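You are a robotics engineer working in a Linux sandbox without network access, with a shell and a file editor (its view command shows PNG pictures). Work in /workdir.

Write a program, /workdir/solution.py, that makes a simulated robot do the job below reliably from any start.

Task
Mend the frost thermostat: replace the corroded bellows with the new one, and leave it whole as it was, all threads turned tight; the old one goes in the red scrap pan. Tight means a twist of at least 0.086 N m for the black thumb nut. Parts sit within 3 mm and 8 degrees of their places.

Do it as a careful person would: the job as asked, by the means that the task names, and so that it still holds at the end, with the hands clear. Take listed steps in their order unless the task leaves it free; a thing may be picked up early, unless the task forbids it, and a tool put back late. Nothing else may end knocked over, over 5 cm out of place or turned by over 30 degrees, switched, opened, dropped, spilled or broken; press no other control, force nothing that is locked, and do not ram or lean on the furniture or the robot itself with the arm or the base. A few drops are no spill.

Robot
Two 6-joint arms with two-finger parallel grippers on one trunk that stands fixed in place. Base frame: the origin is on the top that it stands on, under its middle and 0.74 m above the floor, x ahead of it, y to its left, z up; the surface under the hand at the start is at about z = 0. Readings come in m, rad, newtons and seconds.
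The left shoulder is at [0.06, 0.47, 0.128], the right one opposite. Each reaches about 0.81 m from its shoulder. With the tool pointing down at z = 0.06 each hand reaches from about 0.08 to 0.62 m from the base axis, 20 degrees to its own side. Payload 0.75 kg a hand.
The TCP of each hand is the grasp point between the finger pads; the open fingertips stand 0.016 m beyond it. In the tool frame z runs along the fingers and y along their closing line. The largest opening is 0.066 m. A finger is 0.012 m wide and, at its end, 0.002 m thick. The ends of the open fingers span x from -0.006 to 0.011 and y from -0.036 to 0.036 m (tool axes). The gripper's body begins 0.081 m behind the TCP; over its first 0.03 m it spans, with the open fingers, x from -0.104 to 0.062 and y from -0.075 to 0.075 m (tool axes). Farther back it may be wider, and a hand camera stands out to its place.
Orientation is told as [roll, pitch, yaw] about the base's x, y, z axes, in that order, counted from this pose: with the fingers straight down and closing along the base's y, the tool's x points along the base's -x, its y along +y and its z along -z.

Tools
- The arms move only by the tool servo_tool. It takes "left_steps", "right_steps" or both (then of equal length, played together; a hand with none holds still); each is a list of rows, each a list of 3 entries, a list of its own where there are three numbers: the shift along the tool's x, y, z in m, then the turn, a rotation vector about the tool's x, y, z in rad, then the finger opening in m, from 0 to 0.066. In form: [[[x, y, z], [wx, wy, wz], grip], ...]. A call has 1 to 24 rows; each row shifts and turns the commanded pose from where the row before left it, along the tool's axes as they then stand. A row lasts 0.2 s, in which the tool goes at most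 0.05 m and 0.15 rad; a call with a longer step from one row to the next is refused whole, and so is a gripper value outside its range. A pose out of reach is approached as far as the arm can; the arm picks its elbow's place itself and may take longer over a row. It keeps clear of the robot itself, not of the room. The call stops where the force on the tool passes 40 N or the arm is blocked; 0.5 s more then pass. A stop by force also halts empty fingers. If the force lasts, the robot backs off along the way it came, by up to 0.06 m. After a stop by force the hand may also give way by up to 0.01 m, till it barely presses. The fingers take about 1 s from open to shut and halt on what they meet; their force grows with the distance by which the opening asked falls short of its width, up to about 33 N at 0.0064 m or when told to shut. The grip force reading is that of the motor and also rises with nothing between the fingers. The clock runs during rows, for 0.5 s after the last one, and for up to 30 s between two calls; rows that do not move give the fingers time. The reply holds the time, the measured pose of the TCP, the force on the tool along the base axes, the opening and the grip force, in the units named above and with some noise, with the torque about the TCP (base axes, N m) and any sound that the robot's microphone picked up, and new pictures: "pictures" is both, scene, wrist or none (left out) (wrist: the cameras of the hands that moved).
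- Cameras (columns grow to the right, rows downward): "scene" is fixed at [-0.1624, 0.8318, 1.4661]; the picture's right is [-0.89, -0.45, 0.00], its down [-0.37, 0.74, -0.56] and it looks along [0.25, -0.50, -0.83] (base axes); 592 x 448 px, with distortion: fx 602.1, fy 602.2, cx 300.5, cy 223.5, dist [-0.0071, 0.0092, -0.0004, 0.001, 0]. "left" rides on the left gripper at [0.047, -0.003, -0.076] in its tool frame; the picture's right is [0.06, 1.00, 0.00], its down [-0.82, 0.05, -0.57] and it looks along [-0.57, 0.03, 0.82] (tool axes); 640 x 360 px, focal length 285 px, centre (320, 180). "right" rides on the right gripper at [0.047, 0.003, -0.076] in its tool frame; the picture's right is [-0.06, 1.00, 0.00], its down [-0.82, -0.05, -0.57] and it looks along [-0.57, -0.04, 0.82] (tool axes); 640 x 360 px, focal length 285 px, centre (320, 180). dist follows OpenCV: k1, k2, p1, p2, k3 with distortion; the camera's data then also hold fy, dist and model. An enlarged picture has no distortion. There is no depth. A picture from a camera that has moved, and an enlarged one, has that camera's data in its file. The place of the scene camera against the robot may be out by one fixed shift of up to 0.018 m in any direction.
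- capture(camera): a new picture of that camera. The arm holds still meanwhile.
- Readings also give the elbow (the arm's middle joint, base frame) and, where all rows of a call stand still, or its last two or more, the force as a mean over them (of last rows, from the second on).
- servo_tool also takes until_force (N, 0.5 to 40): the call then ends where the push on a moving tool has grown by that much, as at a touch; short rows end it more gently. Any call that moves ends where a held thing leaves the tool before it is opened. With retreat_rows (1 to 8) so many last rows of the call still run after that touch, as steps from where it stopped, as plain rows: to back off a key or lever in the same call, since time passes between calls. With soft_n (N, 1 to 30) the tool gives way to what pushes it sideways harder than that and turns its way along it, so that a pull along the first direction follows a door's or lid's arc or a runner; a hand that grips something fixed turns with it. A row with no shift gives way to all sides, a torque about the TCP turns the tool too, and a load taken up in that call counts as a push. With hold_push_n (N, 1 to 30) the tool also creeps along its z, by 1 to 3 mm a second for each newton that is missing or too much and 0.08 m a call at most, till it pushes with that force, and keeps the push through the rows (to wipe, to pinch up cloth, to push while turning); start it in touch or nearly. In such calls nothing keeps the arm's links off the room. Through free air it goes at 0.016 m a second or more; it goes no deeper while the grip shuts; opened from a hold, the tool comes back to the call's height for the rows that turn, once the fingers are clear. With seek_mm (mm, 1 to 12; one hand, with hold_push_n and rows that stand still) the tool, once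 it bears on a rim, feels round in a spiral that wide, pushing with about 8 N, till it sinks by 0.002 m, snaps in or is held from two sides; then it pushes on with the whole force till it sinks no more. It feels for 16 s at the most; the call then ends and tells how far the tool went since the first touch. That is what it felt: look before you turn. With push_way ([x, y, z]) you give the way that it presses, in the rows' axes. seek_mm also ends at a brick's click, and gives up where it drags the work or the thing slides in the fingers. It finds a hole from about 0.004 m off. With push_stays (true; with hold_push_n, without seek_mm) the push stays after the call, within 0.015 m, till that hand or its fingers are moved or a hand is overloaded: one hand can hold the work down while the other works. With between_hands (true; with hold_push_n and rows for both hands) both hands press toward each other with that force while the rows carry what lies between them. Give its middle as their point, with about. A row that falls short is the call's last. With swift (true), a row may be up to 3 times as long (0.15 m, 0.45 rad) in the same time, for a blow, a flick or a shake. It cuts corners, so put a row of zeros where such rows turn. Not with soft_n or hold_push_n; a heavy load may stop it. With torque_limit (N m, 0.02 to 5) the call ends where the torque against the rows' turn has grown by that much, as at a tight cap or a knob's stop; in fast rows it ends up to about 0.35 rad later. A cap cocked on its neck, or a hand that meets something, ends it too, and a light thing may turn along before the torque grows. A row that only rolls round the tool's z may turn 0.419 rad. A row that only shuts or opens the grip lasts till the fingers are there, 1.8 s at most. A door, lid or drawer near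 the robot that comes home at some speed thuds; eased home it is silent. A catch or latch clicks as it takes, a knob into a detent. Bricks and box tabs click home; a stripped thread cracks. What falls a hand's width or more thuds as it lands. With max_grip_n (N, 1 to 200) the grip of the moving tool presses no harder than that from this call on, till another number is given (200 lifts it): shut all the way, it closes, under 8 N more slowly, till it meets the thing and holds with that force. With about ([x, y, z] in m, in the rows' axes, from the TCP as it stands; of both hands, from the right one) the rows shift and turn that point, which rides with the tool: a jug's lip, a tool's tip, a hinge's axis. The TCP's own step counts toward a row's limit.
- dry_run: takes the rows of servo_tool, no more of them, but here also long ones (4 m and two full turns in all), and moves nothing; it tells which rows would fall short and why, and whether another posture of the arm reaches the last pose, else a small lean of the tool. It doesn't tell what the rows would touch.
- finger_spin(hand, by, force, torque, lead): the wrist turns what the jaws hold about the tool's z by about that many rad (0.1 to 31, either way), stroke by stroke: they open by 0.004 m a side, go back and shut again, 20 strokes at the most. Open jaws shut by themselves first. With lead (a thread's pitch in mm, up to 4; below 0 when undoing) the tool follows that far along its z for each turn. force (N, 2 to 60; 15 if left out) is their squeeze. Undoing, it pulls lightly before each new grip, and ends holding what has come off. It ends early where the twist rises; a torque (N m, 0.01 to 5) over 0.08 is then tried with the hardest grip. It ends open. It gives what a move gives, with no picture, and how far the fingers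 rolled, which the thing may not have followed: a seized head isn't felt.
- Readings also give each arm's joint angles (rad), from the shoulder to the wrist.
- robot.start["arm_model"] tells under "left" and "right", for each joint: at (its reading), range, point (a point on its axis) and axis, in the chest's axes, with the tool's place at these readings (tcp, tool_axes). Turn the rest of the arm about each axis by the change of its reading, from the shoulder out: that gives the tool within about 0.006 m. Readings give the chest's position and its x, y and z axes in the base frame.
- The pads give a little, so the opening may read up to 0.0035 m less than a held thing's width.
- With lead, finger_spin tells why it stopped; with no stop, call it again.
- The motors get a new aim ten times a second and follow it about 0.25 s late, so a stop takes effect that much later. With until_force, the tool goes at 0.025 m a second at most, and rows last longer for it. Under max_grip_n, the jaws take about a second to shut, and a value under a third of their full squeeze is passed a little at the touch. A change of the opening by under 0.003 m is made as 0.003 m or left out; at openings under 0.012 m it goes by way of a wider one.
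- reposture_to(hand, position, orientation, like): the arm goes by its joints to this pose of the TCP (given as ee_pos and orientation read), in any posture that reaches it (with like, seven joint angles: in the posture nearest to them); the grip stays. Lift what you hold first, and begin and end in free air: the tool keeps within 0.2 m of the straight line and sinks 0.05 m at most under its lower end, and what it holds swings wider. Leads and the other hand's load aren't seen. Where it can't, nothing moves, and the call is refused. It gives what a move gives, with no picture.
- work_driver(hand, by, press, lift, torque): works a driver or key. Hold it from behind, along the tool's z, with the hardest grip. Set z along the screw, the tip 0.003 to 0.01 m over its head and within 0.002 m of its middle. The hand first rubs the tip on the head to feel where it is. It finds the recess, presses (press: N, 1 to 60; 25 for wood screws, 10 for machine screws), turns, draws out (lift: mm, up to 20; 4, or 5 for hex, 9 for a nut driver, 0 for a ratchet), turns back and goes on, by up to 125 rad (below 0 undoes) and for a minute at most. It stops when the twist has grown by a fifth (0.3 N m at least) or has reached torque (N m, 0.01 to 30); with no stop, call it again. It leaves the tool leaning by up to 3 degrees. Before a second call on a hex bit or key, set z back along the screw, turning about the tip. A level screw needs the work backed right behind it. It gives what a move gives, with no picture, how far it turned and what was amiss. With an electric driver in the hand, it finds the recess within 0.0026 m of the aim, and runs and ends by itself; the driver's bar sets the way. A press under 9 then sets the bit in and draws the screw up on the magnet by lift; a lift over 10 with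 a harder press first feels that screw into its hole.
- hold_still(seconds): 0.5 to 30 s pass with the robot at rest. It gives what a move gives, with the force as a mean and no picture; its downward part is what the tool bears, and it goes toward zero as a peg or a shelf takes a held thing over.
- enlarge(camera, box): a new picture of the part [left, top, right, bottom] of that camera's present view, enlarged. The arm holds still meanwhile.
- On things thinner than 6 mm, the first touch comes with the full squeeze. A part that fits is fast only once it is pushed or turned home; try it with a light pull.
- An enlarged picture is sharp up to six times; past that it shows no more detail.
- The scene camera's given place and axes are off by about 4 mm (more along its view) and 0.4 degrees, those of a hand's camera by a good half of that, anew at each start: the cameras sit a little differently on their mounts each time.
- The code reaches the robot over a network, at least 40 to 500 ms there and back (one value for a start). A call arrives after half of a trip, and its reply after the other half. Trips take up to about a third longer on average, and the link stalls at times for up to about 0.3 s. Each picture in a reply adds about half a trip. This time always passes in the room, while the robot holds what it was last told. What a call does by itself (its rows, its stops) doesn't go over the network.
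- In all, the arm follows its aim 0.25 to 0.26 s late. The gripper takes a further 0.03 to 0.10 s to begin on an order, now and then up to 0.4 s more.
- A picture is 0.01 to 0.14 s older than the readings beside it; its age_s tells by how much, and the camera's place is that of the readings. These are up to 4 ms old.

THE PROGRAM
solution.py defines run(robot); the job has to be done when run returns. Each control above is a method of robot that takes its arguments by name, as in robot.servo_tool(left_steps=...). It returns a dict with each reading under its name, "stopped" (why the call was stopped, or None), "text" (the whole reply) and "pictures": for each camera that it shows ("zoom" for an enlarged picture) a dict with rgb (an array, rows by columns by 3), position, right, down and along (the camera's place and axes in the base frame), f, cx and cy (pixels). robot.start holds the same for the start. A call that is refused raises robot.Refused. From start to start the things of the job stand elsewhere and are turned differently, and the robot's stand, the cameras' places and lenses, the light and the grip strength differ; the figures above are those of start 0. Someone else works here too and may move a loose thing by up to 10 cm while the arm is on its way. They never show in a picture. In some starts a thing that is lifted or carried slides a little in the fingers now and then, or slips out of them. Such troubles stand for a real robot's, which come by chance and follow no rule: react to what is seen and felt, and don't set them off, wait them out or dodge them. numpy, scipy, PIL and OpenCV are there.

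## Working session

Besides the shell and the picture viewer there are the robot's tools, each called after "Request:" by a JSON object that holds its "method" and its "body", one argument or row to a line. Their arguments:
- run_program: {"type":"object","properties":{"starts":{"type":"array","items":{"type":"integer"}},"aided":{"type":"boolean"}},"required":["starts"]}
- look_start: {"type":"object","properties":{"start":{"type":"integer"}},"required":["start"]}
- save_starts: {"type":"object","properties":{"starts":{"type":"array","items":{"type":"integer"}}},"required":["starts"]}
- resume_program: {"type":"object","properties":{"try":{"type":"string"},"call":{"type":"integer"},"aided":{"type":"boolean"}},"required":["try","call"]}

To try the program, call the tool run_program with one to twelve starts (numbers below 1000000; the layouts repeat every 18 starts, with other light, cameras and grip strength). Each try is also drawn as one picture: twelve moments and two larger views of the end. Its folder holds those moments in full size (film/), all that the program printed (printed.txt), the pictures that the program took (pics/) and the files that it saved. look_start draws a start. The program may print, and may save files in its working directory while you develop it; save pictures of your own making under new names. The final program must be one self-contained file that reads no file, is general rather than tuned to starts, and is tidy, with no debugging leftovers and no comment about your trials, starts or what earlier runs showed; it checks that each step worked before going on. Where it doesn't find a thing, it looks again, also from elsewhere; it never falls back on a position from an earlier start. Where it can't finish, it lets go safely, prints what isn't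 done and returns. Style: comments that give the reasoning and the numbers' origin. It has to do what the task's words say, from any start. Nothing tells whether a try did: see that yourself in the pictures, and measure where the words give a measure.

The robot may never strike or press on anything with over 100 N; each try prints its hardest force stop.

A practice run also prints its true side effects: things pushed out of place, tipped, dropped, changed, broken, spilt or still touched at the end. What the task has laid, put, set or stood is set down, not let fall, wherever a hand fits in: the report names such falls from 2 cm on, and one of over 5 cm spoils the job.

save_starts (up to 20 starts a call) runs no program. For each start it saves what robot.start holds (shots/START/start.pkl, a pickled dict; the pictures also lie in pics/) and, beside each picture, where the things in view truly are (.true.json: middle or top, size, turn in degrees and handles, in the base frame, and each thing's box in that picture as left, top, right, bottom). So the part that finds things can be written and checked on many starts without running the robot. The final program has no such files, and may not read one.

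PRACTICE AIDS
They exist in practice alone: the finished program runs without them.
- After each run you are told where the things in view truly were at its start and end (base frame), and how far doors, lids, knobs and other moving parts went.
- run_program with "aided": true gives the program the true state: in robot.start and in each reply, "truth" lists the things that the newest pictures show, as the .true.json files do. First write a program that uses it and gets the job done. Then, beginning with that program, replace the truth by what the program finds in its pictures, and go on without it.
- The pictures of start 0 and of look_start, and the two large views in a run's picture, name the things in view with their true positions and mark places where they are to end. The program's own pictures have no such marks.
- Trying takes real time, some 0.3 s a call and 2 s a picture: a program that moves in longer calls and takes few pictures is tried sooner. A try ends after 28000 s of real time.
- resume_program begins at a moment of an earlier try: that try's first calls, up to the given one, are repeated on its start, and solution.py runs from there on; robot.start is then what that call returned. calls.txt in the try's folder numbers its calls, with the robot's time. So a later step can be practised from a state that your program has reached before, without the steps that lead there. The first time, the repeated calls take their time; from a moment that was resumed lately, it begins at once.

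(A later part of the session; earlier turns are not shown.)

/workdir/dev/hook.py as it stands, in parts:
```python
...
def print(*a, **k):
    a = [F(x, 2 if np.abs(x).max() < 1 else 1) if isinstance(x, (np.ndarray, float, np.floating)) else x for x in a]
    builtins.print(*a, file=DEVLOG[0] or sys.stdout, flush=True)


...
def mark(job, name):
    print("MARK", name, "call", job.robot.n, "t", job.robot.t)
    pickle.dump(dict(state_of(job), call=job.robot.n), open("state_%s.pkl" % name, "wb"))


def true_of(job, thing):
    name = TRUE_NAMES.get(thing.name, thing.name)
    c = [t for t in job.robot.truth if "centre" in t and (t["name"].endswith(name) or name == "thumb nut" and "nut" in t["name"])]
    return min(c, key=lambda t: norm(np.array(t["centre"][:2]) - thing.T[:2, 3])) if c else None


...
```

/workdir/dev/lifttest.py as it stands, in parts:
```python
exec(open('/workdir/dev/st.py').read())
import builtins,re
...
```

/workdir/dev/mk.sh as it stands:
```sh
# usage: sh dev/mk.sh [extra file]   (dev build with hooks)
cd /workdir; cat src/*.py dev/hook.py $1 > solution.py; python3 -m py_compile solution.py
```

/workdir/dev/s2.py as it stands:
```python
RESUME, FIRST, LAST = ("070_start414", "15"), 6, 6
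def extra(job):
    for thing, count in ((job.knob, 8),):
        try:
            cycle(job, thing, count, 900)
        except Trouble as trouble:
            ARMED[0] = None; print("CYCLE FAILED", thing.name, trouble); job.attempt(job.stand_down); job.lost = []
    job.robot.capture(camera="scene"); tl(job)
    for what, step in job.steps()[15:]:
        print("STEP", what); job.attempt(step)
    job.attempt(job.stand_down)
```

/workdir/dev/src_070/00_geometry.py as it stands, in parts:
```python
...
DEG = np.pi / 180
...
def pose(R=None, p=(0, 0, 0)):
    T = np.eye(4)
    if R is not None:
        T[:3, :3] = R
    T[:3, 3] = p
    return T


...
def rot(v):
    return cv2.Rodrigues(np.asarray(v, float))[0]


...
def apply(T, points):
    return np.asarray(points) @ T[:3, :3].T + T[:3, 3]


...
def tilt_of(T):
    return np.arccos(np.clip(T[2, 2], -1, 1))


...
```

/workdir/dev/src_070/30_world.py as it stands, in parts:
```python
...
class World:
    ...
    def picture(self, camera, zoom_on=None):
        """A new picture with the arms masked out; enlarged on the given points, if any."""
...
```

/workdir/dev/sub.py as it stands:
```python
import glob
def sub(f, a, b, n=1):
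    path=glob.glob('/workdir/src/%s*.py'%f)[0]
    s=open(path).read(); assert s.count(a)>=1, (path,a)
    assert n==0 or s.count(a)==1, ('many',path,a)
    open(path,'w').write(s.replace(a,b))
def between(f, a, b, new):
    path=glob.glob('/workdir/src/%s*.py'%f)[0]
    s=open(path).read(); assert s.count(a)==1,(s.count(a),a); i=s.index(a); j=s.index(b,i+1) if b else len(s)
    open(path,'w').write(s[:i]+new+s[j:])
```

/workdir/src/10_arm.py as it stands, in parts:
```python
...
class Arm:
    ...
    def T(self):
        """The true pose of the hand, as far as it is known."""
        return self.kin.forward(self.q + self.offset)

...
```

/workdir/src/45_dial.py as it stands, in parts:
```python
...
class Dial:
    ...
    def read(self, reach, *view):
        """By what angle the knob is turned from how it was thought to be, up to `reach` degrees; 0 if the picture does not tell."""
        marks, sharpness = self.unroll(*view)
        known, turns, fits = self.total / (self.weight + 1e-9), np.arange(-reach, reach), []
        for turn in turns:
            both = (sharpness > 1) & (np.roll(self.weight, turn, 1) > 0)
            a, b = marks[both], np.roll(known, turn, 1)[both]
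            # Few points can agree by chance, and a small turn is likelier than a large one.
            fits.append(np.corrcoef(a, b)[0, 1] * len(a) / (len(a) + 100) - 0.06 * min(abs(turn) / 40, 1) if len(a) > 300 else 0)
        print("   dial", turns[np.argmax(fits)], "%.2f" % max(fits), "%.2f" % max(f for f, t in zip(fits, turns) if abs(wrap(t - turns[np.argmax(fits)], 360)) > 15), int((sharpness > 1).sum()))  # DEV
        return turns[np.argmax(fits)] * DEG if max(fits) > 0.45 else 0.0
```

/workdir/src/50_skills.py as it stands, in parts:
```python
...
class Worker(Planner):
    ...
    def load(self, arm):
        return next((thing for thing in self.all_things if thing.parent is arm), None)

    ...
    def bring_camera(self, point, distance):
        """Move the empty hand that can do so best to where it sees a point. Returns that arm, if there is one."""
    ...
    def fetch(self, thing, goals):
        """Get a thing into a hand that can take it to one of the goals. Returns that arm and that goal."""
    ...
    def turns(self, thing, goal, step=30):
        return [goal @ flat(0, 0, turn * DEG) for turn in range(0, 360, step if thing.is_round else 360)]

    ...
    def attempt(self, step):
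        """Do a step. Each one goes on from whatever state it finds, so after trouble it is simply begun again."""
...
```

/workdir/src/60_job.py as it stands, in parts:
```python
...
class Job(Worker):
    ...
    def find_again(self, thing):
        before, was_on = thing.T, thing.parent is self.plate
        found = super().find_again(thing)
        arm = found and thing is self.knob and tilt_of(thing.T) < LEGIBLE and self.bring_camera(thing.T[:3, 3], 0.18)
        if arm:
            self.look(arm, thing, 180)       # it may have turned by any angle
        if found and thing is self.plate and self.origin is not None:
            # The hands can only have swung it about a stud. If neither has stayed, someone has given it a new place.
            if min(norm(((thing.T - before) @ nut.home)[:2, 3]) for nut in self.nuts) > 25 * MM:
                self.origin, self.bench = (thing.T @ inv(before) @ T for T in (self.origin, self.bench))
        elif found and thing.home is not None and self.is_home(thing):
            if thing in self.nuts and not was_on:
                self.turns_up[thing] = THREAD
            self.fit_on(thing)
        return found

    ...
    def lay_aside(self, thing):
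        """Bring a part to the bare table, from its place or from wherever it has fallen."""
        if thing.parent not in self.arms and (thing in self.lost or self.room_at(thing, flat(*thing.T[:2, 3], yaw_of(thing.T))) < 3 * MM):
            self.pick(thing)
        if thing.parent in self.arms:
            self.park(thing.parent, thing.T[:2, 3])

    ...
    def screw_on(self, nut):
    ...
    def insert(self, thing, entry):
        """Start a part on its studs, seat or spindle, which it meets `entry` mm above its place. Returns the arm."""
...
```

```bash
cd /workdir; cat > /tmp/e.py <<'EOF'
import sys; sys.path.insert(0,'/workdir/dev')
from sub import *
sub('45','''            # Few points can agree by chance, and a small turn is likelier than a large one.
            fits.append(np.corrcoef(a, b)[0, 1] * len(a) / (len(a) + 100) - 0.06 * min(abs(turn) / 40, 1) if len(a) > 300 else 0)''','''            fits.append(np.corrcoef(a, b)[0, 1] * len(a) / (len(a) + 100) if len(a) > 300 else 0)       # few points can agree by chance''')
sub('60','self.bring_camera(thing.T[:3, 3], 0.18)','self.bring_camera(thing.T[:3, 3], 0.14)')
EOF
python3 /tmp/e.py
cat > dev/s4.py <<'EOF'
RESUME, FIRST, LAST = None, 0, 5
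def extra(job):
    nut = job.nuts[0]
    _set = Job.set_down
    def set_down(self, arm, goal, floor=0.0):
        thing = self.load(arm); _set(self, arm, goal, floor)
        t = true_of(self, thing)
        print("   SET", tilt_of(goal) / DEG, "->", t, "est", tilt_of(thing.T) / DEG)
    Job.set_down = set_down
    for i in range(5):
        nut.local = nut.local @ pose(rot([np.pi, 0, 0]), (0, 0, 0.0099))
        job.attempt(lambda: job.fetch(nut, job.turns(nut, job.plate.T @ nut.home)))
        job.lay_aside(nut)
        t = true_of(job, nut); print("FLIP", i, t)
        if t["tilt"] > 150: break
    arm = job.bring_camera(nut.T[:3, 3], 0.13); job.picture(arm.camera, apply(nut.T, nut.skin))
    mark(job, "flipped")
    job.screw_on(nut)
    print("FLIP end", true_of(job, nut))
EOF
(echo SEED=1; cat dev/stress.py dev/s4.py) > /tmp/x.py; sh dev/mk.sh /tmp/x.py
```

```text
(no output)
```

Request:
{"method": "run_program", "body": {
  "starts": [409,410],
  "aided": true
}}

```text
start 409: the program ran to its end; ended at 980 s after 488 calls; force stops 1, the hardest at 40 N; side effects: fr nut0 is still touched; picture: runs/077_start409/film.png
truly, at the start (base frame, m): thermostat wall plate middle [0.26, -0.099, 0.025], turned -76.0 degrees; new bellows middle [0.159, 0.18, 0.015], turned -76.0 degrees; vented cover middle [0.26, -0.099, 0.034], turned -76.0 degrees; temperature knob middle [0.262, -0.107, 0.067], turned -76.0 degrees; red scrap pan top [0.24, -0.32, 0.004], turned -90.0 degrees; scrap pan middle [0.24, -0.32, 0.015], turned -90.0 degrees; spares tray middle [0.159, 0.18, 0.012], turned -76.0 degrees
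truly, at the end (base frame, m): thermostat wall plate middle [0.252, -0.094, 0.025], turned -73.0 degrees; new bellows middle [0.159, 0.18, 0.015], turned -76.0 degrees; switch bridge middle [0.255, -0.102, 0.051], turned -73.0 degrees; black thumb nut middle [0.244, -0.065, 0.065], turned -16.0 degrees; vented cover middle [0.256, 0.036, 0.024], turned -164.0 degrees; temperature knob middle [0.172, -0.108, 0.01], turned -76.0 degrees; corroded bellows middle [0.255, -0.102, 0.022], turned -77.0 degrees; red scrap pan top [0.24, -0.32, 0.004], turned -90.0 degrees; leaflet middle [0.477, -0.041, 0.133], turned -85.0 degrees; scrap pan middle [0.24, -0.32, 0.015], turned -90.0 degrees; spares tray middle [0.159, 0.18, 0.012], turned -76.0 degrees
EXC <run_path>.Trouble: the thumb nut does not get tight

start 410: the program ran to its end; ended at 911 s after 429 calls; force stops 0; side effects: none; picture: runs/077_start410/film.png
truly, at the start (base frame, m): thermostat wall plate middle [0.287, 0.075, 0.025], turned -112.0 degrees; new bellows middle [0.076, 0.241, 0.015], turned -69.0 degrees; vented cover middle [0.287, 0.075, 0.034], turned -112.0 degrees; temperature knob middle [0.284, 0.067, 0.067], turned -112.0 degrees; red scrap pan top [0.14, -0.17, 0.004], turned -90.0 degrees; leaflet middle [0.529, 0.179, 0.133], turned -92.0 degrees; scrap pan middle [0.14, -0.17, 0.015], turned -90.0 degrees; spares tray middle [0.076, 0.241, 0.012], turned -69.0 degrees
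truly, at the end (base frame, m): thermostat wall plate middle [0.29, 0.077, 0.025], turned -113.0 degrees; new bellows middle [0.076, 0.241, 0.015], turned -69.0 degrees; switch bridge middle [0.287, 0.07, 0.051], turned -113.0 degrees; black thumb nut middle [0.302, 0.105, 0.046], turned -137.0 degrees; black thumb nut middle [0.272, 0.035, 0.046], turned -113.0 degrees; vented cover middle [0.213, 0.121, 0.024], turned -111.0 degrees; temperature knob middle [0.353, 0.02, 0.01], turned -112.0 degrees; corroded bellows middle [0.287, 0.07, 0.022], turned -113.0 degrees; red scrap pan top [0.14, -0.17, 0.004], turned -90.0 degrees; leaflet middle [0.529, 0.179, 0.133], turned -92.0 degrees; spares tray middle [0.076, 0.241, 0.012], turned -69.0 degrees; scrap pan middle [0.14, -0.17, 0.015], turned -90.0 degrees
```

```bash
cd /workdir; for r in runs/077*; do echo $r; awk '/^MARK 5/,0' $r/dev.txt | grep -E "DROP|FLIP|SET|CYCLE|heard|Error|TROUBLE|END|insert|shut|truth|stroke|lift"  | cut -c1-210; done
```

```text
runs/077_start409
   shut thumb nut 0.0139
   SET 116.1 -> {'name': 'black thumb nut', 'centre': [0.198, -0.156, 0.007], 'size': [0.016, 0.016, 0.01], 'yaw': 90.0, 'tilt': 90, 'foot_top_z': [-0.003, 0.018]} est 90.0
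   shut thumb nut 0.0139
   SET 12.1 -> {'name': 'black thumb nut', 'centre': [0.171, -0.036, 0.005], 'size': [0.016, 0.016, 0.01], 'yaw': -89.0, 'tilt': 0, 'foot_top_z': [0.0, 0.01]} est 0.00
   shut thumb nut 0.0148
   SET 0.00 -> {'name': 'black thumb nut', 'centre': [0.171, -0.037, 0.005], 'size': [0.016, 0.016, 0.01], 'yaw': -89.0, 'tilt': 0, 'foot_top_z': [0.0, 0.01]} est 0.00
FLIP 0 {'name': 'black thumb nut', 'centre': [0.171, -0.037, 0.005], 'size': [0.016, 0.016, 0.01], 'yaw': -89.0, 'tilt': 0, 'foot_top_z': [0.0, 0.01]}
   shut thumb nut 0.0148
   SET 116.0 -> {'name': 'black thumb nut', 'centre': [0.173, -0.031, 0.007], 'size': [0.016, 0.016, 0.01], 'yaw': 45.0, 'tilt': 90, 'foot_top_z': [-0.003, 0.018]} est 90.0
   shut thumb nut 0.0139
   SET 12.1 -> {'name': 'black thumb nut', 'centre': [0.201, -0.156, 0.005], 'size': [0.016, 0.016, 0.01], 'yaw': -24.0, 'tilt': 0, 'foot_top_z': [0.0, 0.01]} est 0.03
   shut thumb nut 0.0139
   SET 0.00 -> {'name': 'black thumb nut', 'centre': [0.199, -0.171, 0.005], 'size': [0.016, 0.016, 0.01], 'yaw': -24.0, 'tilt': 0, 'foot_top_z': [0.0, 0.01]} est 0.00
FLIP 1 {'name': 'black thumb nut', 'centre': [0.199, -0.171, 0.005], 'size': [0.016, 0.016, 0.01], 'yaw': -24.0, 'tilt': 0, 'foot_top_z': [0.0, 0.01]}
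   shut thumb nut 0.0141
   SET 116.0 -> {'name': 'black thumb nut', 'centre': [0.169, -0.034, 0.007], 'size': [0.016, 0.016, 0.01], 'yaw': -136.0, 'tilt': 90, 'foot_top_z': [-0.003, 0.018]} est 90.0
   shut thumb nut 0.0139
   SET 25.3 -> {'name': 'black thumb nut', 'centre': [0.2, -0.155, 0.005], 'size': [0.016, 0.016, 0.01], 'yaw': -116.0, 'tilt': 180, 'foot_top_z': [0.0, 0.01]} est 0.04
   shut thumb nut 0.0139
   SET 0.00 -> {'name': 'black thumb nut', 'centre': [0.199, -0.171, 0.005], 'size': [0.016, 0.016, 0.01], 'yaw': -116.0, 'tilt': 180, 'foot_top_z': [0.0, 0.01]} est 0.00
FLIP 2 {'name': 'black thumb nut', 'centre': [0.199, -0.171, 0.005], 'size': [0.016, 0.016, 0.01], 'yaw': -116.0, 'tilt': 180, 'foot_top_z': [0.0, 0.01]}
   shut thumb nut 0.0139
   insert -0.4,-0.4,2.8 -0.21,0.23,-0.13 F 1.6,2.7,5.0
   stroke 5.52 3.6,4.7,14.1 -0.24,0.26,0.06 0.2,-0.2,14.7 0.0141 strayed -2.8,0.9 0.99
   shut thumb nut 0.0139
   stroke 4.64 -0.8,0.8,9.3 0.19,0.05,0.06 0.5,-0.6,17.9 0.0139 strayed -5.0,0.7 0.52
   shut thumb nut 0.0139
   stroke 3.77 0.3,0.9,7.1 0.04,0.00,0.08 -0.3,-0.4,17.6 0.0139 strayed -6.2,0.5 0.14
   shut thumb nut 0.0139
   stroke 2.89 -1.6,-1.7,7.4 0.10,-0.01,0.01 0.1,-0.4,16.9 0.0139 strayed -6.5,0.3 0.19
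   shut thumb nut 0.0139
   stroke 2.02 -2.9,-2.8,7.3 0.33,-0.09,0.00 -0.2,-0.4,18.0 0.0139 strayed -7.5,0.6 0.06
   shut thumb nut 0.0139
   stroke 1.15 -0.3,-0.2,7.7 0.01,0.14,0.01 -0.7,-0.5,17.2 0.0139 strayed -7.8,0.6 -0.06
   shut thumb nut 0.0139
   stroke 0.35 -1.5,-0.6,6.3 0.31,-0.03,0.03 -0.5,-0.2,18.3 0.0139 strayed -7.5,-0.7 -0.98
   shut thumb nut 0.0139
   stroke 0.25 0.8,2.4,17.0 -0.14,0.16,0.07 -1.0,-0.3,20.3 0.0139 strayed -5.9,-0.1 -0.44
   stroke 0.15 1.4,0.5,16.2 -0.19,0.01,0.15 -0.7,-0.1,18.3 0.0139 strayed -5.7,0.2 -0.39
   stroke 0.04 3.5,4.9,18.6 -0.18,0.16,0.09 -0.8,-0.1,17.9 0.0139 strayed -5.4,0.2 0.13
   stroke -0.06 2.5,5.6,21.3 -0.29,0.15,0.03 -1.0,-0.0,18.0 0.0139 strayed -5.1,0.6 -0.65
   stroke -0.17 -1.3,-3.7,15.5 0.28,-0.13,0.07 -0.4,-0.2,17.7 0.0139 strayed -4.6,0.7 0.56
   stroke -0.28 -0.3,-4.4,12.4 0.42,-0.13,0.06 -0.2,-0.1,16.3 0.0139 strayed -5.3,0.6 0.00
   stroke -0.38 -1.1,-2.1,14.3 0.17,-0.10,0.07 -0.9,0.0,16.3 0.0139 strayed -5.4,0.3 -0.45
   shut thumb nut 0.0139
   stroke -0.49 1.2,-0.8,16.0 0.27,0.02,0.05 -0.8,-0.2,19.4 0.0139 strayed -5.4,0.6 -0.25
   stroke -0.58 -2.2,-3.0,-0.8 0.30,-0.21,0.03 -2.0,0.4,16.6 0.0139 strayed -5.4,1.0 1.9
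   stroke -0.68 3.2,7.2,13.6 -0.30,0.08,0.13 -1.9,-0.2,16.4 0.0139 strayed -6.5,2.2 -0.02
   lift 0.38 0.96 17.3
END calls 488 pictures 116 real 1978
runs/077_start410
   shut thumb nut 0.0139
   SET 116.2 -> {'name': 'black thumb nut', 'centre': [0.306, 0.181, 0.007], 'size': [0.016, 0.016, 0.01], 'yaw': 104.0, 'tilt': 90, 'foot_top_z': [-0.003, 0.018]} est 0.05
   TROUBLE the thumb nut is not where it was
   shut thumb nut 0.0139
   SET 12.0 -> {'name': 'black thumb nut', 'centre': [0.3, 0.182, 0.005], 'size': [0.016, 0.016, 0.01], 'yaw': 3.0, 'tilt': 0, 'foot_top_z': [0.0, 0.01]} est 0.04
   shut thumb nut 0.0139
   SET 0.00 -> {'name': 'black thumb nut', 'centre': [0.299, 0.181, 0.005], 'size': [0.016, 0.016, 0.01], 'yaw': 3.0, 'tilt': 0, 'foot_top_z': [0.0, 0.01]} est 0.00
FLIP 0 {'name': 'black thumb nut', 'centre': [0.299, 0.181, 0.005], 'size': [0.016, 0.016, 0.01], 'yaw': 3.0, 'tilt': 0, 'foot_top_z': [0.0, 0.01]}
   shut thumb nut 0.0139
   SET 116.1 -> {'name': 'black thumb nut', 'centre': [0.303, 0.182, 0.007], 'size': [0.016, 0.016, 0.01], 'yaw': -65.0, 'tilt': 90, 'foot_top_z': [-0.003, 0.018]} est 0.05
   shut thumb nut 0.0093
   TROUBLE the thumb nut is not where it was
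   shut thumb nut 0.0139
   SET 25.1 -> {'name': 'black thumb nut', 'centre': [0.299, 0.181, 0.008], 'size': [0.016, 0.016, 0.01], 'yaw': -12.0, 'tilt': 156, 'foot_top_z': [-0.001, 0.017]} est 0.01
   shut thumb nut 0.0144
   SET 0.00 -> {'name': 'black thumb nut', 'centre': [0.301, 0.183, 0.005], 'size': [0.016, 0.016, 0.01], 'yaw': -13.0, 'tilt': 180, 'foot_top_z': [0.0, 0.01]} est 0.00
FLIP 1 {'name': 'black thumb nut', 'centre': [0.301, 0.183, 0.005], 'size': [0.016, 0.016, 0.01], 'yaw': -13.0, 'tilt': 180, 'foot_top_z': [0.0, 0.01]}
   shut thumb nut 0.0139
   insert 1.6,-1.1,8.0 -0.02,-0.79,-0.10 F 0.6,-4.0,17.8
   insert 0.0,-0.2,1.7 0.03,-0.30,0.03 F 2.9,-0.8,5.6
   stroke 5.73 0.6,-0.2,9.4 -0.07,-0.19,0.08 -1.6,-0.6,15.4 0.0139 strayed 2.3,4.7 0.67
   shut thumb nut 0.0139
   stroke 4.86 -2.6,3.3,9.3 -0.08,-0.09,0.07 0.2,-0.9,17.6 0.0139 strayed 1.0,6.2 1.0
   shut thumb nut 0.0139
   stroke 3.98 -3.0,7.1,5.3 -0.34,-0.17,0.08 -0.4,-1.0,17.8 0.0139 strayed -0.7,7.2 0.59
   shut thumb nut 0.0139
   stroke 3.10 3.6,-3.8,10.6 0.26,0.17,0.13 -0.3,-0.5,19.4 0.0139 strayed -2.1,6.6 -0.15
   shut thumb nut 0.0139
   stroke 2.23 -1.0,2.9,9.6 0.07,-0.11,0.02 -0.8,-0.7,18.0 0.0139 strayed -2.2,5.7 -0.60
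   shut thumb nut 0.0139
   stroke 1.35 -2.7,3.4,7.8 -0.25,-0.32,0.01 -0.8,-0.5,18.4 0.0139 strayed -1.4,4.9 0.07
   shut thumb nut 0.0139
   stroke 0.48 2.4,-3.1,11.9 0.28,0.01,0.08 -0.4,-0.8,17.1 0.0139 strayed -2.1,4.6 -0.12
   shut thumb nut 0.0139
   stroke 0.35 -1.3,3.4,11.1 -0.04,0.03,0.10 -0.6,-0.3,19.0 0.0139 strayed -1.2,5.3 0.33
   stroke 0.24 -3.6,6.8,15.3 -0.31,-0.19,0.06 -0.7,-0.7,18.3 0.0139 strayed -1.3,5.4 -0.59
   stroke 0.14 -1.5,1.6,17.3 -0.08,-0.09,0.11 -1.0,-0.8,16.6 0.0139 strayed -0.5,4.3 -0.16
   stroke 0.03 4.2,-3.2,20.5 0.30,0.15,0.19 -1.1,-0.3,16.6 0.0139 strayed -0.4,4.4 -0.04
   stroke -0.07 2.8,-3.0,18.2 0.19,0.04,0.19 -1.3,-0.2,16.4 0.0139 strayed -0.5,4.4 -0.31
   stroke -0.08 -2.9,2.3,-0.7 -0.17,-0.09,0.00 -1.1,-0.1,16.2 0.0139 strayed -0.9,4.3 -0.34
   stroke -0.11 -2.8,3.5,-0.3 -0.22,-0.15,-0.04 -1.1,-0.3,16.1 0.0139 strayed -1.1,4.3 0.08
FLIP end {'name': 'black thumb nut', 'centre': [0.302, 0.105, 0.046], 'size': [0.016, 0.016, 0.01], 'yaw': -137.0, 'tilt': 180, 'foot_top_z': [0.041, 0.051]}
END calls 429 pictures 102 real 1805
```

```bash
cd /workdir; ls; ls src dev; wc -l src/*.py
```

```text
__pycache__
dev
pics
runs
shots
solution.py
src
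start0
dev:
b.sh
brief.sh
bundle.py
cal.pkl
cal.py
cal2.py
cal3.py
cal4.py
crop.py
dial1.py
dial2.py
dims.py
drift.py
drop.py
e1.py
e10.py
e11.py
e12.py
e13.py
e14.py
e15.py
e16.py
e17.py
e18.py
e19.py
e2.py
e20.py
e3.py
e4.py
e5.py
e6.py
e7.py
e8.py
e9.py
f1.py
fliptest.py
h.py
holdtest.py
holdtest2.py
hook.py
i1.py
i2.py
i3.py
i4.py
i5.py
inserr.py
kall.sh
kin.py
kin_extra.py
knobseq.py
lay.py
lib.py
lift1.py
lifttest.py
loctest.py
m0.py
mk.sh
mkstate.py
mont.py
nt.py
nutlog.py
plot.py
r1.py
r2.py
replay.py
s1.py
s2.py
s3.py
s4.py
shares.py
show.sh
src_052
src_053
src_054
src_059
src_060
src_062
src_063
src_064
src_070
src_old
src_pre_ctx8
st.py
stress.py
sub.py
sv.py
sv2.py
t1.py
t2.py
t3.py
tones.py
v0.py
v1.py
why.py
x0.py
x1.py

src:
00_geometry.py
10_arm.py
20_vision.py
25_parts.py
30_world.py
40_plan.py
45_dial.py
50_skills.py
60_job.py
    96 src/00_geometry.py
   272 src/10_arm.py
   330 src/20_vision.py
    38 src/25_parts.py
   280 src/30_world.py
   213 src/40_plan.py
    40 src/45_dial.py
   305 src/50_skills.py
   574 src/60_job.py
  2148 total
```

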